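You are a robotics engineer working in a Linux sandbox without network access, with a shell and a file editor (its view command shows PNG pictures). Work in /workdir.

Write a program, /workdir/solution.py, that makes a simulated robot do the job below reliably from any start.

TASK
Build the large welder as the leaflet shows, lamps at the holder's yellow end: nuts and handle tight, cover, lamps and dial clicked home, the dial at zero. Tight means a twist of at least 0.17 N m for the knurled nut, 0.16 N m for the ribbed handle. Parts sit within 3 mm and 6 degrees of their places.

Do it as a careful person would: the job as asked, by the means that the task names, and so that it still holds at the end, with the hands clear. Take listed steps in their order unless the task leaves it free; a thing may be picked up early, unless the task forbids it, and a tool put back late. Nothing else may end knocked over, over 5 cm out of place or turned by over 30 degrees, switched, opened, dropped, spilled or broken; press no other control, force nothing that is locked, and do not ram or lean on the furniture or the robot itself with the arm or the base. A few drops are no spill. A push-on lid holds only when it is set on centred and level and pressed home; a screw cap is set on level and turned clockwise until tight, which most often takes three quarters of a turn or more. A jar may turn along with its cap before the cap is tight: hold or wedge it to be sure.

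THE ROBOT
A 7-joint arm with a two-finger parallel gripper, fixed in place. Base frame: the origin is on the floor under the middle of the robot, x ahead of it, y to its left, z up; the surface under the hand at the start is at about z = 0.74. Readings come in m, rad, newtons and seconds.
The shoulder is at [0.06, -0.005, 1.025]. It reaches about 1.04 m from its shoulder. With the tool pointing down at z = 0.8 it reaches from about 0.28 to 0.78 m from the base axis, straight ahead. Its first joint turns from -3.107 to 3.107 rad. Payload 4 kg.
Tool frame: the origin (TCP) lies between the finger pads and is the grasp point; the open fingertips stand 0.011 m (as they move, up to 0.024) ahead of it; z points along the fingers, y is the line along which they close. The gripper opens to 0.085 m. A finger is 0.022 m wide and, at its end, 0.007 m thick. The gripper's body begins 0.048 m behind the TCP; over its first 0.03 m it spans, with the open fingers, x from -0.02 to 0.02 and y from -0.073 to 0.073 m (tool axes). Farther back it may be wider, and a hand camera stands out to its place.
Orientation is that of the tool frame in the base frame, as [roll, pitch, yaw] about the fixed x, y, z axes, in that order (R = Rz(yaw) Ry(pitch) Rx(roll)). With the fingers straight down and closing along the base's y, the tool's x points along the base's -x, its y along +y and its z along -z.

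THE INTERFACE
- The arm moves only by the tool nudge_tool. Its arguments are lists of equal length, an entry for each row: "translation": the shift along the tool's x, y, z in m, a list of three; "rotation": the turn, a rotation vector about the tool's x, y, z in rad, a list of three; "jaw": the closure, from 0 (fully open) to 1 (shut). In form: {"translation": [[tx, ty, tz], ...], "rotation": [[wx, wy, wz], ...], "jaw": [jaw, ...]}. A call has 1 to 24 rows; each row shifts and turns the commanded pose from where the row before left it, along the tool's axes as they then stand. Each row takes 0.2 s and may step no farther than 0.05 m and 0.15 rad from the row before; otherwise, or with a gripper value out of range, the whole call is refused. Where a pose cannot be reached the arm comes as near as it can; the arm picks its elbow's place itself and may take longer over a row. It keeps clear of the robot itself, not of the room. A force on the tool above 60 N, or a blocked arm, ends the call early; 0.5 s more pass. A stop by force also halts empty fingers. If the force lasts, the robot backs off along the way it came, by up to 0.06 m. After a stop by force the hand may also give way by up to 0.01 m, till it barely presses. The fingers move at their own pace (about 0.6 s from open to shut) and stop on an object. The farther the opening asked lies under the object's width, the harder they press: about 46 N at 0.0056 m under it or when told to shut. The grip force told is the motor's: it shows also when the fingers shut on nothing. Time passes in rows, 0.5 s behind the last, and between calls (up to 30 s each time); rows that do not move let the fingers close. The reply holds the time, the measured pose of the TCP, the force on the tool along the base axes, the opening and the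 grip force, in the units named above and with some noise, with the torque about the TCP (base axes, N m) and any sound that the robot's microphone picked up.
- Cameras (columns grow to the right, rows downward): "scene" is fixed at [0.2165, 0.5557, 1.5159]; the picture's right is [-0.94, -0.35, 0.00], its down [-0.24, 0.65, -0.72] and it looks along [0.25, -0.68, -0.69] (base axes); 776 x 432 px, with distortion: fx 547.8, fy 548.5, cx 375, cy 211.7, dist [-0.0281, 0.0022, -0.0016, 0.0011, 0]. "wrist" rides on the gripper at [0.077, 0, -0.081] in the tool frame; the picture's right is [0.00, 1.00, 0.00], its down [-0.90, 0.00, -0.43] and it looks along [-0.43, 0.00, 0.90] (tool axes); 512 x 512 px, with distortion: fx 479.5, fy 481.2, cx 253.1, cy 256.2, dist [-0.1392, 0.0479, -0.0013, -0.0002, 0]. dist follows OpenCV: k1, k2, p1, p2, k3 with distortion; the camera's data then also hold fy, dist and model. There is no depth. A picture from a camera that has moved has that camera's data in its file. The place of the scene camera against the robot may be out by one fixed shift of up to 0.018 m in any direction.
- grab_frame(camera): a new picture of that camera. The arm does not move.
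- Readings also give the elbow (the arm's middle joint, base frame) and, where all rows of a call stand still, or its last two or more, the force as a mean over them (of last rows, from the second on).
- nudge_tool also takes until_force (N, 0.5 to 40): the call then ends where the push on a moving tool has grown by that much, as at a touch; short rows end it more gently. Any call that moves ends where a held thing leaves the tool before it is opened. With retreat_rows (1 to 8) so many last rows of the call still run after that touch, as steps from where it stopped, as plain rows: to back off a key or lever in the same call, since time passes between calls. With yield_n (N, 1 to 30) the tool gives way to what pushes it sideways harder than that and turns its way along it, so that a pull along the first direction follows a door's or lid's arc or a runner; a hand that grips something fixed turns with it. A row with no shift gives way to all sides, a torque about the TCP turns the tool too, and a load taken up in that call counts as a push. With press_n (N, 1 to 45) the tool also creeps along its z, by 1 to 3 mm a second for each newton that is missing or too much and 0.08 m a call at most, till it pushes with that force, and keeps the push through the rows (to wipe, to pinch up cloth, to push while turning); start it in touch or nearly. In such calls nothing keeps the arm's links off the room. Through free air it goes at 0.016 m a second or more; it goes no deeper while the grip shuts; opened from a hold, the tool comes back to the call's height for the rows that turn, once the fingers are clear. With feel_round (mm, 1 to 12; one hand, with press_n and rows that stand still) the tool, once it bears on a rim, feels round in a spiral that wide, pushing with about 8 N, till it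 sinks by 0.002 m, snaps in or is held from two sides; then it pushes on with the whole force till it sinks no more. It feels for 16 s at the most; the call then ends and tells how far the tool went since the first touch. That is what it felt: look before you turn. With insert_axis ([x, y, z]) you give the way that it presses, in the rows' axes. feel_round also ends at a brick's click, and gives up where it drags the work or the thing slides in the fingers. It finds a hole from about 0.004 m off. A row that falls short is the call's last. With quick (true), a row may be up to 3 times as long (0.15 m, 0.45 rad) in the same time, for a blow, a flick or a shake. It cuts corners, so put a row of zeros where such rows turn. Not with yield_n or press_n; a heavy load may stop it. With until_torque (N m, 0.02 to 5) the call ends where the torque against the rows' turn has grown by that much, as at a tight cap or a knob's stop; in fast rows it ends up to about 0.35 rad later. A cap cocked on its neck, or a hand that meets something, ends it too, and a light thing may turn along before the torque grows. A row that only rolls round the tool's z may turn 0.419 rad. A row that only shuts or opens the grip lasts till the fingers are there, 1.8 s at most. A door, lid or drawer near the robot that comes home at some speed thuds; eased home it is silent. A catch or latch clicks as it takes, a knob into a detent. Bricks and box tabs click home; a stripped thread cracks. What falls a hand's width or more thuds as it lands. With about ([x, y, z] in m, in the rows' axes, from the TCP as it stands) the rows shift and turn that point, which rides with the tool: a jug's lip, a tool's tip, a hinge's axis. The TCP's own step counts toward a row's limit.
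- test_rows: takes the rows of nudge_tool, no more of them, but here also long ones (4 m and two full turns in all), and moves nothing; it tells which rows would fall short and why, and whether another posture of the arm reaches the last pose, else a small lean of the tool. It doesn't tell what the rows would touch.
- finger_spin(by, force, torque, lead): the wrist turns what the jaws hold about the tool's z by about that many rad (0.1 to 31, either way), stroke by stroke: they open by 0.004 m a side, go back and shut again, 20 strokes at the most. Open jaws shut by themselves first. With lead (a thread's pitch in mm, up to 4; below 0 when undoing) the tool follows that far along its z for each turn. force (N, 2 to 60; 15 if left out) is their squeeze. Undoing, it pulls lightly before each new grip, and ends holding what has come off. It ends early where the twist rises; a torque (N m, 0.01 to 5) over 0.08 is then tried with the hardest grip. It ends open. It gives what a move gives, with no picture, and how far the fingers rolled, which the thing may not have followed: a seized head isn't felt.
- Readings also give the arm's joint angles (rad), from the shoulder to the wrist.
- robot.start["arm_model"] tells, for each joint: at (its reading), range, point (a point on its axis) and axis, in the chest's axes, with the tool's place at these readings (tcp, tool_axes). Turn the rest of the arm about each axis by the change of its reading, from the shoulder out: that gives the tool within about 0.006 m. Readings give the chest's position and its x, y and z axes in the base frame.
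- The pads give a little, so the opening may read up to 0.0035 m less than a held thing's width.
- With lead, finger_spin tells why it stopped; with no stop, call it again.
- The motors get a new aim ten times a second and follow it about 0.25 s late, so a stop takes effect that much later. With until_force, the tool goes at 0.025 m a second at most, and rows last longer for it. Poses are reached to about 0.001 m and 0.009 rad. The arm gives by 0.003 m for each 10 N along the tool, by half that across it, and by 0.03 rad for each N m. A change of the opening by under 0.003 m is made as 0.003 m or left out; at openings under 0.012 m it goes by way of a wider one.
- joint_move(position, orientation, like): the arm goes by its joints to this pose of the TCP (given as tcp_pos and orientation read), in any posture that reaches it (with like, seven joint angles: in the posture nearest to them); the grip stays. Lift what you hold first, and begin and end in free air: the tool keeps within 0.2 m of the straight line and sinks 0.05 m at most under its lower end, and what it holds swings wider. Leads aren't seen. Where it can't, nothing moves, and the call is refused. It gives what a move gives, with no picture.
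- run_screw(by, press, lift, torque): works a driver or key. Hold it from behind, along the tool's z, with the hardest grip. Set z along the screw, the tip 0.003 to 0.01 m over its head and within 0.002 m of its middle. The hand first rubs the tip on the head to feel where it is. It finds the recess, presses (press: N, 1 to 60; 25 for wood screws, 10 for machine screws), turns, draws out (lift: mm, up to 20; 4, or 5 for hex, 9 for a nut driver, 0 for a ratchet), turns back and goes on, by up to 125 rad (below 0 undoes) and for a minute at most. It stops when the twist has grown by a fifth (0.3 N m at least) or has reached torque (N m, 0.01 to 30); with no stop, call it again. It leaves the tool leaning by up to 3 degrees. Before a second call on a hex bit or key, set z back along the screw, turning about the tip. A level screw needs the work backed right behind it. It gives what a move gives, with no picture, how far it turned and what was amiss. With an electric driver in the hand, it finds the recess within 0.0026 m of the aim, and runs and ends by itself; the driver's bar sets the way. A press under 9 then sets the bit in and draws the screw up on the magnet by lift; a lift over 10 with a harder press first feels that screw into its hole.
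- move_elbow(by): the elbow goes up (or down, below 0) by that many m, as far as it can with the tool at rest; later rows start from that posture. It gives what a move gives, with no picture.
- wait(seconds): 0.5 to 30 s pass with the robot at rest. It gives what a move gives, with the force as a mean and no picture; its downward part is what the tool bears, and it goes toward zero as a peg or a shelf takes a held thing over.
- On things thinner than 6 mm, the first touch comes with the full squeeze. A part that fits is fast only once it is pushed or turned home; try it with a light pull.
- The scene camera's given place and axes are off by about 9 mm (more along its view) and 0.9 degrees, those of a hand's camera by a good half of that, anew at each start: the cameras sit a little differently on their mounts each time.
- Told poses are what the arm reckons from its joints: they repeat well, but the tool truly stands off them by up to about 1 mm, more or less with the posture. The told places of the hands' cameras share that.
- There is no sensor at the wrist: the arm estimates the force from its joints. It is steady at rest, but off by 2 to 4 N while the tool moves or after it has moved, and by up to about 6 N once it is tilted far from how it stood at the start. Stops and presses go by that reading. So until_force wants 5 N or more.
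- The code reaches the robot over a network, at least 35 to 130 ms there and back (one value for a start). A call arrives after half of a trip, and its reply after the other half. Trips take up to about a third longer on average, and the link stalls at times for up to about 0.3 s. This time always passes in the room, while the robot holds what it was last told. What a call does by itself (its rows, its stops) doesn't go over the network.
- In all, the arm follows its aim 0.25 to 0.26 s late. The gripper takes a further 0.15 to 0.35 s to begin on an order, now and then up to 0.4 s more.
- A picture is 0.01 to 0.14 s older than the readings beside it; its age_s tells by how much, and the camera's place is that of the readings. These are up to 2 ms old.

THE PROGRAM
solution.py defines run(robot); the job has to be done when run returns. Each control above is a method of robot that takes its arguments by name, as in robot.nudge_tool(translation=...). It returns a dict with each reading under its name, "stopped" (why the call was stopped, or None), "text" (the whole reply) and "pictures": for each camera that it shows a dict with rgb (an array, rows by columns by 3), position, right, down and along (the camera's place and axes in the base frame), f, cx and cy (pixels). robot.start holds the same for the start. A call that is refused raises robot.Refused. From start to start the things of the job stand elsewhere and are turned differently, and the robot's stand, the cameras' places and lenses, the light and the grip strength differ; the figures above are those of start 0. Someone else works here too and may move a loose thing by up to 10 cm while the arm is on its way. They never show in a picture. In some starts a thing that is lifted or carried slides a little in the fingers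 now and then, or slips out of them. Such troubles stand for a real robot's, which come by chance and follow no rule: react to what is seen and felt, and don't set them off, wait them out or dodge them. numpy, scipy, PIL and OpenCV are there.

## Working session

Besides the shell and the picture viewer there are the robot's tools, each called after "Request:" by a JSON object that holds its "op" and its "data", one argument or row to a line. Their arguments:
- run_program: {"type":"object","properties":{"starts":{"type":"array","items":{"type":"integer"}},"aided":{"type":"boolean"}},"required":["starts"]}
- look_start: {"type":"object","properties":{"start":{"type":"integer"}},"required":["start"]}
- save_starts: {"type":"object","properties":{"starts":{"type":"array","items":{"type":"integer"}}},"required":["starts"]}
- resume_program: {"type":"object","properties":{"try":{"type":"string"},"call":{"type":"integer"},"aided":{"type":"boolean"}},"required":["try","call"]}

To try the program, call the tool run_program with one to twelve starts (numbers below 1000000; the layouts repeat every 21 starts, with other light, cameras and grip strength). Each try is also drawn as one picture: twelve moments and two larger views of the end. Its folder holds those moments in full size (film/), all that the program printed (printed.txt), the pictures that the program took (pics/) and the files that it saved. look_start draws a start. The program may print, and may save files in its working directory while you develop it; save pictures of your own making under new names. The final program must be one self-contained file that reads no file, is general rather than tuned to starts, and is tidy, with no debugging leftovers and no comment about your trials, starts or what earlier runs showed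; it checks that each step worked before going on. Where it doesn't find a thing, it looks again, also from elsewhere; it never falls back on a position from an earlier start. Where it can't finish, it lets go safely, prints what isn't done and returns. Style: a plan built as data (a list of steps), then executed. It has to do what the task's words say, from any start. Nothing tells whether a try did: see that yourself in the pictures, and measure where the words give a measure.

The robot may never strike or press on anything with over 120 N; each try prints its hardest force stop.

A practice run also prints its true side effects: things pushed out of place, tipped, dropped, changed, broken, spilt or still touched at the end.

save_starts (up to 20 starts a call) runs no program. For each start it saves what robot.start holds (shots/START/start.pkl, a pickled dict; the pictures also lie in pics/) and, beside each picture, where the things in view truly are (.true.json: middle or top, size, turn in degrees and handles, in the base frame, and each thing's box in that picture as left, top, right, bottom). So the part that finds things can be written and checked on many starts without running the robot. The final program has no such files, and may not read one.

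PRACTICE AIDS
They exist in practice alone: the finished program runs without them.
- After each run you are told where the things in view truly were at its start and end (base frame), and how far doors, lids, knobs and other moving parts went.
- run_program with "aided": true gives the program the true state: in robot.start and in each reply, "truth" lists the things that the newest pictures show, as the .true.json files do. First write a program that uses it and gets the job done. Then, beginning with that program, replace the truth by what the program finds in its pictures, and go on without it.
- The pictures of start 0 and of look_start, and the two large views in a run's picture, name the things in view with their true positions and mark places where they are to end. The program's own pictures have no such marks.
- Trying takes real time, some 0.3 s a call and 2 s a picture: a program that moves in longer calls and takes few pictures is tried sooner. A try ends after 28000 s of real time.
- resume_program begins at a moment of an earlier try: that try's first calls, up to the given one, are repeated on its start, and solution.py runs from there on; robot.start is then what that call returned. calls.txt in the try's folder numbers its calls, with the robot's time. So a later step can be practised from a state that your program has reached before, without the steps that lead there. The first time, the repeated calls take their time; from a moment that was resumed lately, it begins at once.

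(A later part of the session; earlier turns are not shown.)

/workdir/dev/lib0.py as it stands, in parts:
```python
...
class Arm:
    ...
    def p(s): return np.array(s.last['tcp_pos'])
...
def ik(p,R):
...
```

Request:
{"op": "run_program", "data": {
  "starts": [0]
}}

```text
start 0: the program ran to its end; ended at 113 s after 84 calls; force stops 0; side effects: none; picture: runs/005_start0/film.png
truly, at the start (base frame, m): large heating plate middle [0.661, 0.096, 0.805], turned -91.0 degrees; cartridge heater middle [0.793, 0.116, 0.772], turned 81.0 degrees; cartridge heater middle [0.514, 0.049, 0.772], turned -26.0 degrees; temperature probe middle [0.663, 0.188, 0.764], turned 51.0 degrees; ceramic spacer middle [0.476, 0.096, 0.752], turned 14.0 degrees; short spacer middle [0.522, 0.139, 0.747], turned 10.0 degrees; ceramic spacer middle [0.635, 0.261, 0.752], turned 41.0 degrees; short spacer middle [0.504, -0.002, 0.747], turned -7.0 degrees; heat shield middle [0.58, 0.118, 0.747], turned -97.0 degrees; mounting flange middle [0.44, -0.151, 0.747], turned 150.0 degrees; long-spindle thermostat middle [0.528, -0.046, 0.759], turned 88.0 degrees; finned cooler middle [0.681, -0.11, 0.748], turned -125.0 degrees; knurled nut middle [0.379, -0.398, 0.746], turned 5.0 degrees; knurled nut middle [0.605, -0.497, 0.746], turned -157.0 degrees; large welder cover middle [0.635, -0.304, 0.76], turned -60.0 degrees; red panel lamp middle [0.762, 0.023, 0.748], turned -90.0 degrees
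truly, at the end (base frame, m): large heating plate middle [0.661, 0.096, 0.805], turned -91.0 degrees; cartridge heater middle [0.793, 0.116, 0.772], turned 81.0 degrees; cartridge heater middle [0.514, 0.049, 0.772], turned -26.0 degrees; temperature probe middle [0.663, 0.188, 0.764], turned 51.0 degrees; ceramic spacer middle [0.476, 0.096, 0.752], turned 14.0 degrees; short spacer middle [0.522, 0.139, 0.747], turned 10.0 degrees; ceramic spacer middle [0.635, 0.261, 0.752], turned 41.0 degrees; short spacer middle [0.504, -0.002, 0.747], turned -7.0 degrees; heat shield middle [0.58, 0.118, 0.747], turned -97.0 degrees; mounting flange middle [0.44, -0.151, 0.747], turned 150.0 degrees; long-spindle thermostat middle [0.528, -0.046, 0.759], turned 88.0 degrees; finned cooler middle [0.681, -0.11, 0.748], turned -125.0 degrees; knurled nut middle [0.379, -0.398, 0.746], turned 5.0 degrees; knurled nut middle [0.605, -0.497, 0.746], turned -157.0 degrees; large welder cover middle [0.635, -0.304, 0.76], turned -60.0 degrees; red panel lamp middle [0.762, 0.023, 0.748], turned -90.0 degrees
 0.0019] t 60.7 F [0.5, 0.2, 0.0] q [0.702, 0.209, -0.061, 1.337, 0.009, 1.597, -1.981] want [ 0.75  0.21  0.    1.34 -0.    1.6  -1.97]
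nd (0, 0, 0) (0, 0, 0) 1 -> 62.2 [0.3518, 0.2744, 1.1352] [3.14, 0.004, -1.22] [0.5, 0.2, 0.1] 0.0256 0.2
jm [0.3517 0.2743 1.1353] err [ 0.  -0.1 -0. ] [ 0.0026 -0.003   0.0051] t 76.5 F [-0.1, 0.1, 0.1] q [0.705, 0.206, -0.065, 1.34, 0.016, 1.593, 2.721] want [ 0.75  0.21  0.    1.34 -0.    1.6   2.74]
nd (0, 0, 0) (0, 0, 0) 1 -> 77.9 [0.3516, 0.2742, 1.1353] [-3.14, 0.003, -2.787] [0.2, -0.4, -0.3] 0.0852 0.0
jm [ 0.55 -0.1   1.  ] err [ 0.4  0.  -0.4] [ 0.0016 -0.002   0.0002] t 90.5 F [0.2, 0.3, -0.2] q [-0.199, 0.489, 0.01, 1.361, -0.007, 1.29, -1.361] want [-0.2   0.49  0.    1.36  0.    1.29 -1.37]
nd (0, 0, 0) (0, 0, 0) 1 -> 91.2 [0.5503, -0.0999, 0.9998] [-3.14, 0.002, -1.571] [0.2, 0.3, -0.1] 0.0852 0.1
jm [ 0.7369 -0.2697  0.9104] err [-0.2 -0.   0.3] [ 0.0003 -0.0025  0.0026] t 96.3 F [0.9, 0.2, -0.8] q [-0.77, 1.019, -0.01, 1.326, -1.499, 1.07, -2.642] want [-0.76  1.02  0.    1.32 -1.51  1.08 -2.64]
go [ 0.8097 -0.2697  0.8776] err [-0.4 -0.5  0.3] [-0.0035  0.0023 -0.0037] t 98.0 F [0.3, 0.4, -0.6]
go [ 0.7369 -0.2697  0.9104] err [ 0.6  0.4 -1. ] [ 0.0064 -0.002   0.0013] t 99.7 F [0.7, 0.4, 0.3]
jm [ 0.7759 -0.3497  0.9969] err [-0.4  0.6  0. ] [-0.0009 -0.0031  0.0039] t 102.4 F [0.7, 0.4, -0.3] q [-0.691, 1.089, 0.332, 0.86, -1.56, 1.325, -3.061] want [-0.81  1.09  0.    0.84 -1.29  1.19 -3.09]
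go [ 0.8487 -0.3497  0.9641] err [-70.1  -0.   31.5] [-0.001  -0.0012 -0.0044] t 103.2 F [1.0, -0.1, -0.1]
go [ 0.7759 -0.3497  0.9969] err [-0.1  0.8  0.8] [-0.001  -0.0019 -0.0063] t 104.0 F [1.5, -0.1, -1.2]
jm [ 0.7369 -0.1197  0.9104] err [-0.1  0.5  0.4] [0.001  0.0007 0.0002] t 106.8 F [1.5, 0.3, -0.5] q [-0.552, 0.883, -0.017, 1.7, -1.829, 0.951, -2.342] want [-0.54  0.88  0.    1.7  -1.84  0.96 -2.35]
go [ 0.8097 -0.1197  0.8776] err [ 0.2 -0.5 -0.6] [0.0017 0.0051 0.0006] t 107.8 F [1.2, 0.3, -0.5]
go [ 0.7369 -0.1197  0.9104] err [-0.9  0.5  0.4] [-0.0013 -0.0075 -0.0018] t 108.9 F [0.5, 0.3, -0.5]
jm [ 0.7759 -0.1197  0.9969] err [-0.8 -0.2  0.4] [-0.0013  0.0059  0.0024] t 110.7 F [1.2, 0.7, -1.1] q [-0.524, 0.778, -0.03, 1.538, -1.655, 0.881, -2.67] want [-0.5   0.78  0.    1.54 -1.67  0.89 -2.67]
go [ 0.8487 -0.1197  0.9641] err [ 0.2 -1.2 -0.6] [-0.0026 -0.0035 -0.0024] t 111.6 F [1.3, 0.7, -0.4]
go [ 0.7759 -0.1197  0.9969] err [0.4 0.9 0. ] [ 0.0024 -0.0094 -0.0011] t 112.6 F [1.3, -0.2, -2.5]
```

```bash
cd /workdir/runs/005_start0; head -75 printed.txt | cut -c1-150 | sed 's/(0, 0, 0)/0/g'; python3 -c "
import cv2, numpy as np, pickle
L=pickle.load(open('log.pkl','rb'))
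ims=[l['cam']['rgb'][:,:,::-1] for l in L]
print([l['name'] for l in L])
a=np.hstack([ims[i][:,200:560] for i in (8,9,10)])
b=cv2.resize(cv2.rotate(ims[11],cv2.ROTATE_90_COUNTERCLOCKWISE)[100:400,100:400],(648,648),interpolation=cv2.INTER_CUBIC)
cv2.imwrite('/workdir/view/a.png',a); cv2.imwrite('/workdir/view/b.png',np.hstack([b,cv2.resize(cv2.rotate(ims[13],cv2.ROTATE_90_COUNTERCLOCKWISE)[100:400,100:400],(648,648),interpolation=cv2.INTER_CUBIC)]))
"
```

```text
jm [ 0.55 -0.1   0.95] err [-0.2 -0.5 -0.4] [ 0.0004 -0.001   0.0022] t 4.3 F [0.4, -1.3, 0.1] q [-0.195, 0.531, 0.017, 1.461, -0.012, 1.148, -1.358] 
t: 4.3
tcp_pos: [0.5498, -0.1005, 0.9496]
orientation: [3.142, 0.001, -1.573]
wrist_force: [0.4, -1.3, 0.1]
wrist_torque: [0.07, 0.06, -0.03]
gripper_width: 0.0852
gripper_force: 0.1
joint angles: [-0.195, 0.531, 0.017, 1.461, -0.012, 1.148, -1.358]
elbow: [0.2681, -0.0461, 1.3878]
chest position: [0.0002, -0.0001, 1.0248]
chest axes: [[1.0, 0.0, 0.0], [0.0, 1.0, 0.0], [0.0, 0.0, 1.0]]
wait 5.4 [0.5499, -0.1004, 0.9499] [-3.14, 0.001, -1.573] [0.4, -1.3, 0.0]
wait 6.4 [0.5499, -0.1004, 0.9498] [-3.14, 0.001, -1.573] [0.4, -1.3, 0.0]
nd 0 0 1 -> 7.2 [0.5499, -0.1004, 0.9498] [-3.14, 0.001, -1.573] [0.4, -1.4, 0.1] 0.0852 0.0
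nd 0 0 1 -> 7.9 [0.5499, -0.1004, 0.9499] [-3.14, 0.001, -1.573] [0.4, -1.3, 0.0] 0.0852 0.0
nd (0.0003, 0, 0) 0 1 -> 8.7 [0.5499, -0.1004, 0.9499] [-3.14, 0.001, -1.573] [0.4, -1.4, 0.0] 0.0852 0.0
nd (0.0003, 0, 0) 0 1 -> 9.4 [0.5499, -0.1004, 0.9499] [-3.14, 0.001, -1.573] [0.4, -1.3, 0.0] 0.0852 0.1
nd (0.0003, 0, 0) 0 1 -> 10.1 [0.5504, -0.1013, 0.9498] [-3.14, 0.001, -1.573] [0.0, -1.3, 0.1] 0.0852 0.0
nd (-0.0003, 0, 0) 0 1 -> 10.9 [0.5503, -0.1011, 0.9497] [-3.14, 0.001, -1.573] [0.0, -1.2, 0.0] 0.0852 0.1
nd (-0.0003, 0, 0) 0 1 -> 11.6 [0.5498, -0.1001, 0.9497] [-3.14, 0.001, -1.573] [-0.3, -1.1, -0.1] 0.0852 0.0
nd (-0.0003, 0, 0) 0 1 -> 12.4 [0.5499, -0.1002, 0.9497] [-3.14, 0.001, -1.573] [-0.3, -1.1, -0.3] 0.0852 0.1
nd (0, 0.0003, 0) 0 1 -> 13.1 [0.5498, -0.1002, 0.9497] [-3.14, 0.001, -1.573] [-0.3, -1.0, -0.3] 0.0852 0.3
nd (0, 0.0003, 0) 0 1 -> 13.9 [0.5498, -0.1002, 0.9497] [-3.14, 0.001, -1.573] [-0.3, -1.1, -0.2] 0.0852 0.0
nd (0, 0.0003, 0) 0 1 -> 14.6 [0.5488, -0.1006, 0.9498] [-3.14, 0.001, -1.573] [-0.5, -1.0, -0.5] 0.0852 0.1
nd (0, -0.0003, 0) 0 1 -> 15.3 [0.5489, -0.1005, 0.9498] [-3.14, 0.001, -1.573] [-0.5, -1.0, -0.4] 0.0852 0.1
nd (0, -0.0003, 0) 0 1 -> 16.1 [0.55, -0.1, 0.9498] [-3.14, 0.001, -1.573] [-0.5, -1.1, -0.2] 0.0852 0.1
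nd (0, -0.0003, 0) 0 1 -> 16.8 [0.5499, -0.1001, 0.9499] [-3.14, 0.001, -1.573] [-0.5, -1.1, -0.3] 0.0852 0.0
nd (0, 0, 0.0003) 0 1 -> 17.6 [0.5499, -0.1001, 0.9499] [-3.14, 0.001, -1.573] [-0.6, -1.1, -0.3] 0.0852 0.1
nd (0, 0, 0.0003) 0 1 -> 18.3 [0.5499, -0.1001, 0.9499] [-3.14, 0.001, -1.573] [-0.6, -1.2, -0.2] 0.0852 0.0
nd (0, 0, 0.0003) 0 1 -> 19.1 [0.5499, -0.1001, 0.9499] [-3.14, 0.001, -1.573] [-0.6, -1.1, -0.2] 0.0852 0.0
nd (0, 0, -0.0003) 0 1 -> 19.8 [0.5499, -0.1001, 0.9499] [-3.14, 0.001, -1.573] [-0.6, -1.1, -0.3] 0.0852 0.1
nd (0, 0, -0.0003) 0 1 -> 20.7 [0.5499, -0.1001, 0.9499] [-3.14, 0.001, -1.573] [-0.6, -1.1, -0.2] 0.0852 0.0
nd (0, 0, -0.0003) 0 1 -> 21.4 [0.5499, -0.1001, 0.9499] [-3.14, 0.001, -1.573] [-0.6, -1.1, -0.2] 0.0852 0.1
nd (0.04, 0, 0) 0 3 -> 23.3 [0.5508, -0.2188, 0.9508] [-3.14, 0.001, -1.573] [0.1, -0.2, -0.1] 0.0852 0.0
wait 24.4 [0.5507, -0.2189, 0.9507] [-3.14, 0.001, -1.573] [0.1, -0.2, 0.0]
nd (-0.04, 0, 0) 0 3 -> 26.2 [0.5504, -0.101, 0.9493] [3.142, 0.001, -1.573] [0.7, 0.1, 1.5] 0.0852 0.0
wait 27.3 [0.5504, -0.1008, 0.9496] [-3.14, 0.001, -1.573] [0.6, 0.1, 1.5]
nd (0, 0.04, 0) 0 3 -> 28.4 [0.43, -0.1004, 0.95] [-3.135, 0.002, -1.574] [-0.9, -0.2, 0.2] 0.0852 0.0
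wait 29.5 [0.4301, -0.1004, 0.9499] [-3.14, 0.002, -1.573] [-0.6, -0.1, 0.1]
nd (0, -0.04, 0) 0 3 -> 31.4 [0.5498, -0.1002, 0.9506] [-3.14, 0.002, -1.573] [0.2, 0.2, 0.6] 0.0852 0.1
wait 32.4 [0.5498, -0.1002, 0.9504] [-3.14, 0.002, -1.573] [0.2, 0.2, 0.4]
nd (0, 0, 0.01) 0 3 -> 33.6 [0.5501, -0.1005, 0.9206] [-3.14, 0.002, -1.573] [-0.1, 0.0, 1.3] 0.0852 0.1
wait 34.6 [0.55, -0.1005, 0.921] [-3.14, 0.002, -1.573] [-0.1, 0.0, 1.3]
nd (0, 0, -0.01) 0 3 -> 36.5 [0.5498, -0.1004, 0.9494] [-3.14, 0.002, -1.573] [-0.6, -0.5, 0.4] 0.0852 0.0
wait 37.5 [0.5498, -0.1004, 0.9497] [-3.14, 0.002, -1.573] [-0.5, -0.5, 0.4]
nd 0 (0, 0, 0.4) 3 -> 38.9 [0.5503, -0.0999, 0.9498] [3.14, 0.004, -2.773] [0.9, 0.0, 0.7] 0.0852 0.0
wait 40.0 [0.5506, -0.1001, 0.95] [3.138, 0.004, -2.768] [0.7, 0.1, 0.9]
nd 0 (0, 0, -0.4) 3 -> 41.4 [0.5503, -0.1005, 0.9502] [-3.138, 0.0, -1.567] [-1.4, -1.2, 0.9] 0.0852 0.1
wait 42.4 [0.5503, -0.0999, 0.9496] [-3.14, 0.002, -1.572] [-1.3, -1.3, 0.7]
jm [ 0.45 -0.28  0.95] err [-0.3 -0.6 -0.3] [ 0.0036 -0.002   0.0012] t 44.4 F [-0.6, -0.1, 0.6] q [-0.593, 0.485, 0.054, 1.538, -0.031, 1.117, -0.918
wait 45.5 [0.4503, -0.2797, 0.9501] [-3.138, 0.0, -1.572] [-0.6, -0.1, 0.9]
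nd 0 0 1 -> 46.2 [0.4503, -0.2797, 0.9501] [-3.138, 0.0, -1.572] [-0.5, -0.2, 0.8] 0.0852 0.1
nd 0 0 1 -> 47.4 [0.4503, -0.2797, 0.9501] [-3.138, 0.0, -1.572] [-0.6, -0.2, 0.9] 0.0684 0.1
nd 0 0 1 -> 48.6 [0.4503, -0.2797, 0.9501] [-3.138, 0.0, -1.572] [-0.6, -0.2, 0.9] 0.0512 0.1
nd 0 0 1 -> 49.8 [0.4503, -0.2797, 0.9501] [-3.138, 0.0, -1.572] [-0.6, -0.2, 0.8] 0.0344 0.1
nd 0 0 1 -> 51.0 [0.4503, -0.2797, 0.9501] [-3.138, 0.0, -1.572] [-0.5, -0.1, 0.8] 0.0252 0.0
nd 0 0 1 -> 52.1 [0.4503, -0.2797, 0.9501] [-3.138, 0.0, -1.572] [-0.6, -0.2, 0.9] 0.0172 0.2
nd 0 0 1 -> 53.1 [0.4503, -0.2797, 0.9501] [-3.138, 0.0, -1.572] [-0.6, -0.1, 0.7] 0.0084 0.0
nd 0 0 1 -> 54.1 [0.4503, -0.2797, 0.9501] [-3.138, 0.0, -1.572] [-0.6, -0.1, 0.8] 0.0 37.1
jm [0.3517 0.2743 1.1353] err [-0.3 -0.2  0.1] [ 0.0056 -0.002   0.0019] t 58.3 F [-0.6, -0.7, -0.3] q [0.705, 0.204, -0.061, 1.342, 0.012, 1.59, -1.9
nd 0 0 1 -> 59.9 [0.3518, 0.2744, 1.1352] [3.14, 0.004, -1.22] [0.4, 0.2, 0.1] 0.0852 0.0
jm [0.3517 0.2743 1.1353] err [ 0.1  0.1 -0. ] [-0.0016 -0.004   0.0019] t 60.7 F [0.5, 0.2, 0.0] q [0.702, 0.209, -0.061, 1.337, 0.009, 1.597, -1.981
nd 0 0 1 -> 62.2 [0.3518, 0.2744, 1.1352] [3.14, 0.004, -1.22] [0.5, 0.2, 0.1] 0.0256 0.2
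jm [0.3517 0.2743 1.1353] err [ 0.  -0.1 -0. ] [ 0.0026 -0.003   0.0051] t 76.5 F [-0.1, 0.1, 0.1] q [0.705, 0.206, -0.065, 1.34, 0.016, 1.593, 2.721]
nd 0 0 1 -> 77.9 [0.3516, 0.2742, 1.1353] [-3.14, 0.003, -2.787] [0.2, -0.4, -0.3] 0.0852 0.0
jm [ 0.55 -0.1   1.  ] err [ 0.4  0.  -0.4] [ 0.0016 -0.002   0.0002] t 90.5 F [0.2, 0.3, -0.2] q [-0.199, 0.489, 0.01, 1.361, -0.007, 1.29, -1.361] w
nd 0 0 1 -> 91.2 [0.5503, -0.0999, 0.9998] [-3.14, 0.002, -1.571] [0.2, 0.3, -0.1] 0.0852 0.1
jm [ 0.7369 -0.2697  0.9104] err [-0.2 -0.   0.3] [ 0.0003 -0.0025  0.0026] t 96.3 F [0.9, 0.2, -0.8] q [-0.77, 1.019, -0.01, 1.326, -1.499, 1.07, -2.
go [ 0.8097 -0.2697  0.8776] err [-0.4 -0.5  0.3] [-0.0035  0.0023 -0.0037] t 98.0 F [0.3, 0.4, -0.6]
go [ 0.7369 -0.2697  0.9104] err [ 0.6  0.4 -1. ] [ 0.0064 -0.002   0.0013] t 99.7 F [0.7, 0.4, 0.3]
jm [ 0.7759 -0.3497  0.9969] err [-0.4  0.6  0. ] [-0.0009 -0.0031  0.0039] t 102.4 F [0.7, 0.4, -0.3] q [-0.691, 1.089, 0.332, 0.86, -1.56, 1.325, -3
go [ 0.8487 -0.3497  0.9641] err [-70.1  -0.   31.5] [-0.001  -0.0012 -0.0044] t 103.2 F [1.0, -0.1, -0.1]
go [ 0.7759 -0.3497  0.9969] err [-0.1  0.8  0.8] [-0.001  -0.0019 -0.0063] t 104.0 F [1.5, -0.1, -1.2]
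jm [ 0.7369 -0.1197  0.9104] err [-0.1  0.5  0.4] [0.001  0.0007 0.0002] t 106.8 F [1.5, 0.3, -0.5] q [-0.552, 0.883, -0.017, 1.7, -1.829, 0.951, -2.3
['jaw0.0', 'jaw0.2', 'jaw0.4', 'jaw0.6', 'jaw0.7', 'jaw0.8', 'jaw0.9', 'jaw1.0', 'portrait', 'portrait', 'portrait', 'leaf', 'leaf', 'leaf', 'leaf']
```

View /workdir/view/a.png

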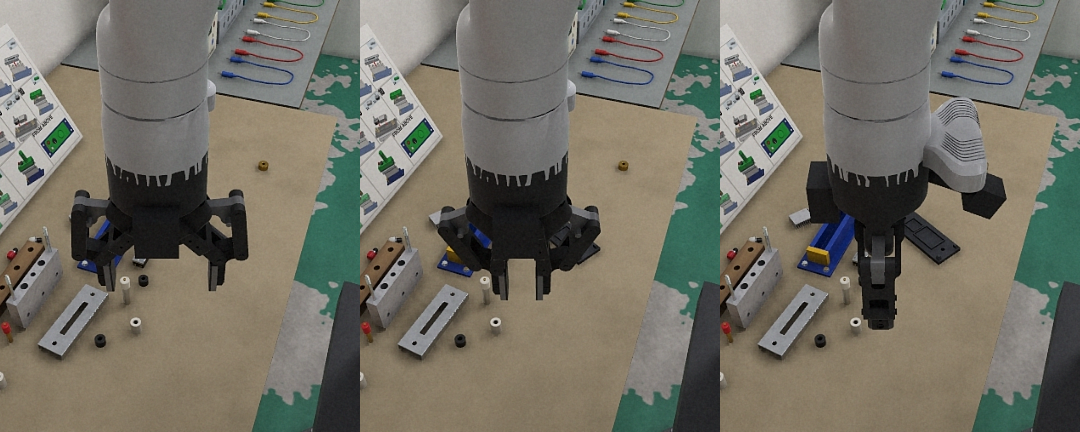

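View /workdir/view/b.png

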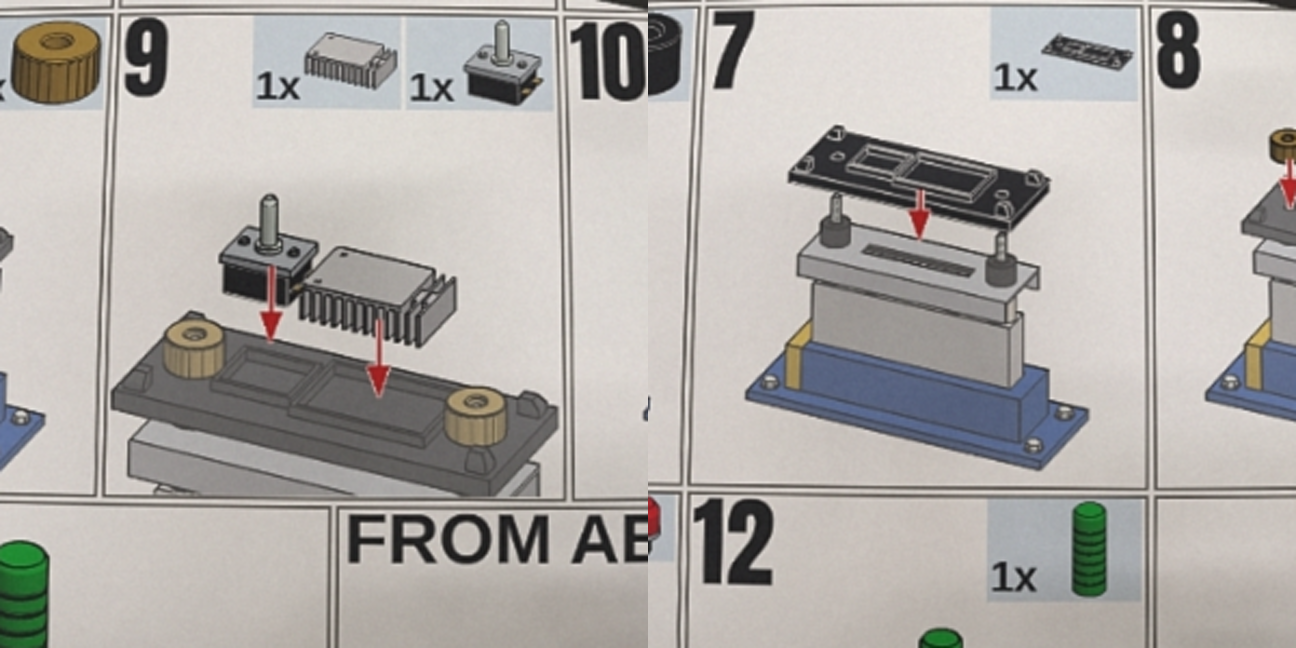

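```bash
cd /workdir
ls -l --time-style=full-iso runs/005_start0/solution.py runs/005_start0/film.png runs/004_start0/solution.py runs/004_start0/film.png | cut -c30-
cd dev; cat > calib0.py <<'E'
import numpy as np, cv2, pickle, sys
from scipy.spatial.transform import Rotation as Ro
from scipy.optimize import least_squares
L=pickle.load(open('/workdir/runs/004_start0/log.pkl','rb'))
def norm(c,uv):
    K=np.array([[c['f'],0,c['cx']],[0,c['fy'],c['cy']],[0,0,1]])
    return cv2.undistortPointsIter(np.array(uv,float).reshape(-1,1,2),K,np.array(c['dist']),None,None,(3,30,1e-9))[:,0]
def axes(c): return Ro.from_matrix(np.array([c['right'],c['down'],c['along']]).T).as_matrix()
if __name__=='__main__':
    sift=cv2.SIFT_create(contrastThreshold=0.02,enable_precise_upscale=True)
    mask=np.full((512,512),255,np.uint8); mask[345:,:95]=0; mask[345:,395:]=0
    F=[]
    for l in L:
        k,d=sift.detectAndCompute(cv2.cvtColor(l['cam']['rgb'],cv2.COLOR_RGB2GRAY),mask)
        F.append((norm(l['cam'],[p.pt for p in k]) if k else None,d,np.array([p.size for p in k])))
    M=[]
    bf=cv2.BFMatcher()
    for i in range(len(L)):
        for j in range(i):
            if F[i][1] is None or F[j][1] is None or len(F[j][1])<2: continue
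            if np.linalg.norm(L[i]['cam']['position']-L[j]['cam']['position'])<0.03: continue
            for a,b in bf.knnMatch(F[i][1],F[j][1],k=2):
                if a.distance<0.7*b.distance and F[i][2][a.queryIdx]<8: M.append((i,j,*F[i][0][a.queryIdx],*F[j][0][a.trainIdx]))
    M=np.array(M); I=M[:,0].astype(int); J=M[:,1].astype(int)
    Rs=np.array([axes(l['cam']) for l in L]); Ps=np.array([l['cam']['position'] for l in L])
    def res(x):
        R=Rs@Ro.from_rotvec(x[:3]).as_matrix(); P=Ps+Rs@x[3:6]
        a=np.einsum('nij,nj->ni',R[I],np.c_[M[:,2:4],np.ones(len(M))]); b=np.einsum('nij,nj->ni',R[J],np.c_[M[:,4:6],np.ones(len(M))])
        a/=np.linalg.norm(a,axis=1)[:,None]; b/=np.linalg.norm(b,axis=1)[:,None]
        t=P[J]-P[I]; t/=np.linalg.norm(t,axis=1)[:,None]
        return 480*np.einsum('ni,ni->n',np.cross(a,b),t)/np.sqrt((np.cross(a,t)**2).sum(1)+(np.cross(b,t)**2).sum(1))
    x=np.zeros(6)
    for s in (8,3,1,0.5):
        x=least_squares(res,x,loss='cauchy',f_scale=s).x; r=res(x); print(np.round(x,4),len(r),(abs(r)<2).sum(),np.median(abs(r[abs(r)<3])))
    np.save('D004.npy',x)
E
python3 calib0.py
python3 - <<'E'
import json,numpy as np,collections
P=collections.defaultdict(list)
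for i in range(20):
    for t in json.load(open(f'/workdir/shots/{i}/pics/000_scene.true.json'))['things']: P[t['name']].append(t['centre'][:2])
for k,v in P.items():
    v=np.array(v); r=np.hypot(v[:,0]-.06,v[:,1]); print(k,v.min(0),v.max(0),r.min().round(3),np.sort(r)[-3:].round(3))
E
```

```text
089 1970-01-01 00:00:00.000000000 +0000 runs/004_start0/film.png
705 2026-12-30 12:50:55.242638229 +0000 runs/004_start0/solution.py
778 1970-01-01 00:00:00.000000000 +0000 runs/005_start0/film.png
580 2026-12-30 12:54:59.393615592 +0000 runs/005_start0/solution.py
[-0.0028 -0.0095  0.0003  0.0046 -0.0039 -0.0038] 9033 3682 0.2655150930494745
[-0.0038 -0.0097 -0.0004  0.0043 -0.0036 -0.0027] 9033 3683 0.19627753179718202
[-0.0037 -0.0097 -0.0006  0.0042 -0.0034 -0.0025] 9033 3682 0.19046984822472252
[-0.0037 -0.0097 -0.0007  0.0042 -0.0034 -0.0024] 9033 3681 0.1910495160062472
large heating plate [ 0.51  -0.035] [0.665 0.137] 0.45 [0.603 0.605 0.609]
cartridge heater [ 0.364 -0.28 ] [0.817 0.283] 0.371 [0.732 0.742 0.763]
temperature probe [ 0.355 -0.259] [0.792 0.268] 0.298 [0.677 0.722 0.742]
ceramic spacer [ 0.353 -0.221] [0.879 0.292] 0.311 [0.748 0.783 0.867]
short spacer [ 0.365 -0.221] [0.865 0.304] 0.356 [0.747 0.763 0.835]
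heat shield [ 0.366 -0.284] [0.58  0.185] 0.314 [0.465 0.478 0.533]
mounting flange [ 0.312 -0.674] [ 0.741 -0.151] 0.403 [0.696 0.724 0.872]
long-spindle thermostat [ 0.349 -0.487] [ 0.744 -0.046] 0.401 [0.729 0.761 0.782]
finned cooler [ 0.338 -0.687] [ 0.866 -0.11 ] 0.395 [0.834 0.936 0.944]
knurled nut [ 0.362 -0.668] [ 0.68  -0.319] 0.477 [0.785 0.792 0.809]
large welder cover [ 0.56 -0.46] [ 0.722 -0.223] 0.589 [0.723 0.723 0.746]
red panel lamp [ 0.58  -0.192] [0.762 0.131] 0.536 [0.694 0.696 0.702]
white panel lamp [ 0.706 -0.148] [ 0.706 -0.148] 0.663 [0.663]
```

```bash
cd /workdir/dev; cat > meas.py <<'E'
import numpy as np, cv2, pickle, sys
from scipy.spatial.transform import Rotation as Ro
from scipy.ndimage import map_coordinates
from calib0 import axes
class View:
    def __init__(s,c,D):
        R=axes(c); s.R=R@Ro.from_rotvec(D[:3]).as_matrix(); s.p=c['position']+R@D[3:]
        s.c=c; s.rgb=c['rgb']; s.img=cv2.GaussianBlur(c['rgb'].astype(np.float32),(0,0),0.6)
    def project(s,P):
        q=(P-s.p)@s.R; x=q[...,0]/q[...,2]; y=q[...,1]/q[...,2]; r=x*x+y*y; k1,k2,p1,p2,k3=s.c['dist']
        g=1+r*(k1+r*k2)
        return np.stack([s.c['f']*(x*g+2*p1*x*y+p2*(r+2*x*x))+s.c['cx'], s.c['fy']*(y*g+p1*(r+2*y*y)+2*p2*x*y)+s.c['cy']],-1)
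def seg(a,b,n=14):
    a=np.array(a,float);b=np.array(b,float);t=((np.arange(n)+.5)/n*.84+.08)[:,None]; return a+(b-a)*t,np.tile((b-a)/np.linalg.norm(b-a),(n,1))
def ring(x,y,z,r,n=28):
    a=np.arange(n)*2*np.pi/n; return np.c_[x+r*np.cos(a),y+r*np.sin(a),z+0*a],np.c_[-np.sin(a),np.cos(a),0*a]
def rect(x0,x1,y0,y1,z):
    c=[(x0,y0,z),(x1,y0,z),(x1,y1,z),(x0,y1,z)]; return [seg(c[i],c[(i+1)%4]) for i in range(4)]
def edges(m,eye):
    E=[]
    for k,*a in m:
        if k=='box':
            x0,x1,y0,y1,z0,z1=a; E+=rect(x0,x1,y0,y1,z0)+rect(x0,x1,y0,y1,z1)+[seg((x,y,z0),(x,y,z1),6) for x in (x0,x1) for y in (y0,y1)]
        if k=='cyl':
            x,y,r,z0,z1=a; E+=[ring(x,y,z0,r),ring(x,y,z1,r)]
            d=np.hypot(eye[0]-x,eye[1]-y); b=np.arctan2(eye[1]-y,eye[0]-x); c=np.arccos(min(1,r/d))
            for t in (b+c,b-c): E.append(seg((x+r*np.cos(t),y+r*np.sin(t),z0),(x+r*np.cos(t),y+r*np.sin(t),z1),10))
        if k=='ring': E.append(ring(*a))
        if k=='rect': E+=rect(*a)
        if k=='seg': E.append(seg(*a))
    return np.vstack([e[0] for e in E]),np.vstack([e[1] for e in E])
def blocked(m,P,eye,e=0.1):
    d=eye-P; d=np.where(abs(d)<1e-9,1e-9,d); out=np.zeros(len(P),bool)
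    for k,*a in m:
        if k=='box':
            lo=(np.array(a[0::2])+e-P)/d; hi=(np.array(a[1::2])-e-P)/d
            t0=np.minimum(lo,hi).max(1); t1=np.maximum(lo,hi).min(1)
        elif k=='cyl':
            x,y,r,z0,z1=a; q=P[:,:2]-(x,y); A=(d[:,:2]**2).sum(1); B=(q*d[:,:2]).sum(1); C=(q*q).sum(1)-(r-e)**2
            s=np.sqrt(np.maximum(B*B-A*C,0)); lo=(z0+e-P[:,2])/d[:,2]; hi=(z1-e-P[:,2])/d[:,2]
            t0=np.maximum((-B-s)/A,np.minimum(lo,hi)); t1=np.minimum((-B+s)/A,np.maximum(lo,hi))
        else: continue
        out|=t1>np.maximum(t0,0)+1e-7
    return out
def posef(d):
    R=Ro.from_euler('ZY',[d['yaw'],d.get('pitch',0)],degrees=True).as_matrix(); return R,np.array([d['x'],d['y'],d.get('z',740)])
def proj(f,d,v):
    R,t=posef(d); eye=R.T@(v.p*1000-t); m=f(**d); P,T=edges(m,eye)
    uv=v.project((P@R.T+t)/1000); tt=v.project(((P+T*.1)@R.T+t)/1000)-uv
    return uv,tt,m,P,eye
def fit(f,d,views,fixed=(),sig=(6,5,4,3,2,1.5,1,1,.8,.8),prior=3.):
    d=dict(d); keys=[k for k in d if k not in fixed]; d0=dict(d)
    for sg in sig:
        H=np.eye(len(keys))/prior**2; g=np.array([d0[k]-d[k] for k in keys])/prior**2
        for v in views:
            uv,tt,m,P,eye=proj(f,d,v); ln=np.linalg.norm(tt,axis=1); n=np.c_[-tt[:,1],tt[:,0]]/ln[:,None]
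            ok=~blocked(m,P,eye)&(uv>4).all(1)&(uv<507).all(1)&~((uv[:,1]>345)&((uv[:,0]<90)|(uv[:,0]>400)))&(ln>0.03)
            s=np.arange(-3*sg-1,3*sg+1.01,.25); X=(uv[:,None]+n[:,None]*s[None,:,None]).astype(np.float32)
            pr=cv2.remap(v.img,X[...,0],X[...,1],cv2.INTER_CUBIC)
            G=np.linalg.norm(pr[:,4:]-pr[:,:-4],axis=2)/(pr[:,2:-2].mean(2)+30)*100; s=s[2:-2]
            pk=np.zeros_like(G); pk[:,1:-1]=(G[:,1:-1]>G[:,:-2])&(G[:,1:-1]>=G[:,2:])
            w=pk*G**2/(G**2+10**2)*np.exp(-s**2/2/sg**2); W=w.sum(1); r=(w*s).sum(1)/(W+1e-9); W=W/(W+.15)*ok/max(sg*.5,.5)**2
            J=np.array([((proj(f,{**d,k:d[k]+.01},v)[0]-uv)*n).sum(1)/.01 for k in keys]).T
            H+=(J.T*W)@J; g+=J.T@(W*r)
        dx=np.linalg.solve(H,g)
        for k,x in zip(keys,dx): d[k]+=x
    sd=np.sqrt(np.diag(np.linalg.inv(H)))
    print(f.__name__,' '.join('%s=%.2f%s'%(k,d[k],'?' if s>.3 else '') for k,s in zip(keys,sd)))
    return d
def overlay(f,d,v,size=400):
    uv,tt,m,P,eye=proj(f,d,v); ok=~blocked(m,P,eye); c=(uv.min(0)+uv.max(0))/2; h=(uv.max(0)-uv.min(0)).max()*.56; k=size/2/h
    im=cv2.warpAffine(v.rgb[:,:,::-1],np.array([[k,0,size/2-k*c[0]],[0,k,size/2-k*c[1]]]),(size,size),flags=cv2.INTER_CUBIC)
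    im=(255*(im/255.)**.7).astype(np.uint8)
    for p in (uv[ok]-c)*k+size/2: cv2.circle(im,(int(round(p[0])),int(round(p[1]))),0,(255,0,255),1); cv2.circle(im,(int(round(p[0]*16)),int(round(p[1]*16))),14,(255,0,255),-1,cv2.LINE_AA,4)
    return im
def sheet(ims,name,n=4):
    while len(ims)%n: ims=ims+[ims[0]*0]
    cv2.imwrite('/workdir/view/'+name,np.vstack([np.hstack(ims[i:i+n]) for i in range(0,len(ims),n)]))
E
cat > m1.py <<'E'
from meas import *
L=pickle.load(open('/workdir/runs/004_start0/log.pkl','rb')); D=np.load('D004.npy'); V=[View(l['cam'],D) for l in L]
def holder(a,b,t,l,w,h,sl,sw,yh,yl,bx,by,**k): return [('box',-a,a,-b,b,0,t),('box',-sl,l,-w,w,t,h),('box',-yl,-sl,-w,w,t,yh),('rect',-sl,sl,-sw,sw,h)]+[('cyl',i*bx,j*by,5.3,t,t+4) for i in (-1,1) for j in (-1,1)]
def plate(a,b,h,sx,sr,sh,hx,hr,pr,**k): return [('box',-a,a,-b,b,0,h),('cyl',sx,0,sr,h,sh),('cyl',-sx,0,sr,h,sh),('ring',hx,0,h,hr),('ring',-hx,0,h,hr),('ring',0,0,h,pr)]
def shield(a,b,h,sx,sr,l,w,**k): return [('box',-a,a,-b,b,0,h),('ring',sx,0,h,sr),('ring',-sx,0,h,sr),('rect',-l,l,-w,w,h)]
def flange(a,b,h,sx,sr,rh,p0,p1,pw,q0,q1,qw,gx,gy,gh,gs,**k): return [('box',-a,a,-b,b,0,h),('ring',sx,0,h,sr),('ring',-sx,0,h,sr),('rect',p0,p1,-pw,pw,rh),('rect',q0,q1,-qw,qw,rh),('rect',p0-2,p1+2,-pw-2,pw+2,rh),('rect',q0-2,q1+2,-qw-2,qw+2,rh)]+[('rect',i*gx-gs,i*gx+gs,j*gy-gs,j*gy+gs,gh) for i in (-1,1) for j in (-1,1)]
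def cover(a,b,h,lx,ly,r1,r2,r3,dx,dr,sx,sr,sh,**k): return [('box',-a,a,-b,b,0,h),('ring',dx,0,h,dr),('cyl',sx,0,sr,h,sh)]+[('ring',lx,j*ly,h,r) for j in (-1,1) for r in (r1,r2,r3)]
if __name__=='__main__':
    ims=[]
    def run(f,d,vs,show,**k):
        d=fit(f,d,[V[i] for i in vs],**k); ims.extend(overlay(f,d,V[i],500) for i in show); return d
    run(holder,dict(x=597,y=-88,yaw=-90,z=740,a=98,b=35,t=6,l=77,w=20,h=36,sl=67,sw=11,yh=42,yl=77,bx=88,by=23),[0,1,2,3,14,15],[0,1],sig=(12,10,8,6,5,4,3,2,1.5,1,1,.8,.8))
    run(plate,dict(x=661,y=96,yaw=-91,z=740,a=66,b=10,h=70,sx=56,sr=3,sh=128,hx=26,hr=6,pr=4.3),[4,5,6,7,32],[4],fixed=['z'])
    run(shield,dict(x=580,y=118,yaw=-97,z=740,a=70,b=24,h=15,sx=56,sr=4,l=37,w=6),[4,5,6,7,28,29],[6],fixed=['z'])
    run(flange,dict(x=440,y=-151,yaw=150,z=740,a=75,b=29,h=6,sx=56,sr=4,rh=9,p0=-40,p1=-14,pw=12,q0=-8,q1=42,qw=16,gx=68,gy=22,gh=15,gs=2),[9,10,11,14],[9],fixed=['z'])
    run(cover,dict(x=635,y=-304,yaw=-60,z=740,a=75,b=29,h=28,lx=-59,ly=14.5,r1=5,r2=7.5,r3=11,dx=-27,dr=5,sx=24,sr=4,sh=40),[22,23,24,15,14,2],[22],fixed=['z'])
    sheet(ims,'a.png',3)
E
python3 m1.py
```

```text
holder x=600.36 y=-88.53 yaw=-89.87 z=743.29 a=97.21 b=33.88 t=1.13 l=78.37 w=20.19 h=30.66 sl=67.42 sw=10.49 yh=31.13 yl=77.88 bx=88.02 by=22.04
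plate x=661.47 y=96.99 yaw=-90.92 a=65.88 b=10.23 h=67.90 sx=55.81 sr=2.71 sh=125.76 hx=27.02 hr=6.30 pr=4.30
shield x=579.90 y=119.08 yaw=-96.81 a=69.91 b=23.86 h=13.12 sx=55.98 sr=3.65 l=35.67 w=4.83
flange x=440.56 y=-150.35 yaw=150.51 a=74.74 b=28.85 h=6.39 sx=55.87 sr=3.80 rh=7.25 p0=-40.73 p1=-13.45 pw=11.85 q0=-9.66 q1=41.51 qw=16.37 gx=66.68 gy=21.23 gh=13.37 gs=2.52
cover x=635.50 y=-301.84 yaw=-60.34 a=74.91 b=28.80 h=26.20 lx=-57.91 ly=14.14 r1=4.61 r2=5.65 r3=10.76 dx=-25.84 dr=3.38 sx=22.46 sr=1.53 sh=41.20
```

View /workdir/view/a.png

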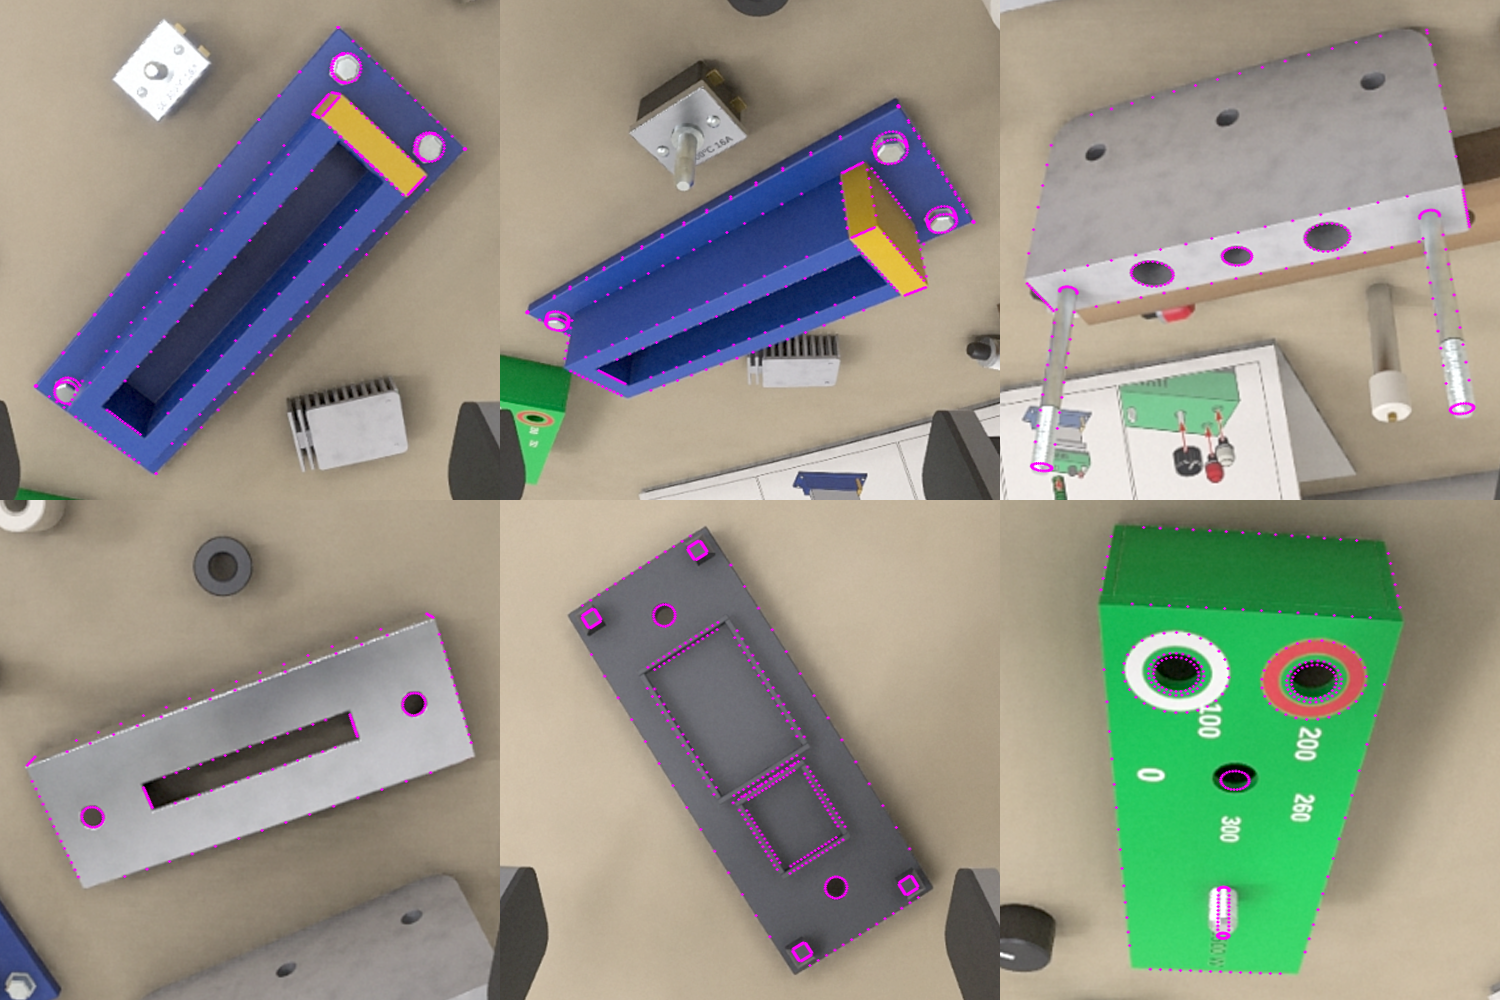

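```bash
cd /workdir/dev; cat > rel.py <<'E'
import pickle, json, numpy as np, cv2
from calib0 import norm, axes
A=[]
for i in range(20):
    d=pickle.load(open(f'/workdir/shots/{i}/start.pkl','rb')); c=d['pictures']['scene']; im=c['rgb'].astype(float)
    m=((im[...,2]>1.8*im[...,0])&(im[...,2]>1.5*im[...,1])&(im[...,2]>30)).astype(np.uint8)
    n,lab,st,ce=cv2.connectedComponentsWithStats(m); k=1+np.argmax(st[1:,4]); v,u=np.nonzero(lab==k)
    r=np.c_[norm(c,np.c_[u,v]),np.ones(len(u))]@axes(c).T; P=c['position']+r*((0.755-c['position'][2])/r[:,2])[:,None]
    ctr=P[:,:2].mean(0); w,e=np.linalg.eigh(np.cov(P[:,:2].T)); yaw=np.degrees(np.arctan2(e[1,1],e[0,1]))%180
    T=np.array([t['centre'][:2] for t in json.load(open(f'/workdir/shots/{i}/pics/000_scene.true.json'))['things']])-ctr
    print(i,ctr.round(3),round(yaw),st[k,4],np.sort(st[1:,4])[-2:],T.min(0).round(2),T.max(0).round(2)); A.append(T)
A=np.vstack(A); print(A.min(0),A.max(0))
E
python3 rel.py
```

```text
0 [ 0.574 -0.093] 93 2158 [ 306 2158] [-0.2 -0.4] [0.22 0.35]
1 [ 0.541 -0.249] 93 1304 [ 142 1304] [-0.14 -0.42] [0.25 0.39]
2 [ 0.598 -0.161] 90 1716 [ 113 1716] [-0.25 -0.37] [0.27 0.44]
3 [ 0.551 -0.209] 89 2170 [  95 2170] [-0.2  -0.33] [0.2  0.48]
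4 [ 0.565 -0.247] 87 2815 [ 150 2815] [-0.19 -0.33] [0.16 0.37]
5 [ 0.558 -0.184] 88 1405 [  87 1405] [-0.2  -0.49] [0.24 0.37]
6 [ 0.537 -0.123] 93 1716 [ 236 1716] [-0.17 -0.46] [0.2  0.39]
7 [ 0.56  -0.218] 90 1368 [ 195 1368] [-0.19 -0.41] [0.18 0.4 ]
8 [ 0.554 -0.254] 83 2169 [ 137 2169] [-0.24 -0.43] [0.18 0.36]
9 [ 0.606 -0.146] 98 3253 [ 285 3253] [-0.13 -0.39] [0.18 0.31]
10 [ 0.555 -0.151] 86 2589 [ 146 2589] [-0.16 -0.39] [0.31 0.4 ]
11 [ 0.53  -0.189] 96 2485 [ 282 2485] [-0.18 -0.4 ] [0.2  0.37]
12 [ 0.596 -0.265] 88 1834 [ 104 1834] [-0.2  -0.35] [0.18 0.39]
13 [ 0.537 -0.083] 94 2222 [ 309 2222] [-0.14 -0.46] [0.16 0.34]
14 [ 0.528 -0.169] 95 1360 [  81 1360] [-0.19 -0.41] [0.25 0.44]
15 [ 0.544 -0.125] 95 2377 [ 244 2377] [-0.17 -0.39] [0.25 0.42]
16 [ 0.545 -0.232] 95 2086 [ 534 2086] [-0.17 -0.32] [0.2 0.3]
17 [ 0.586 -0.223] 90 2216 [ 126 2216] [-0.22 -0.33] [0.23 0.4 ]
18 [ 0.596 -0.151] 87 2533 [ 148 2533] [-0.16 -0.24] [0.28 0.43]
19 [ 0.611 -0.103] 86 1868 [ 266 1868] [-0.24 -0.41] [0.17 0.41]
[-0.24944634 -0.48967215] [0.31077676 0.47726778]
```

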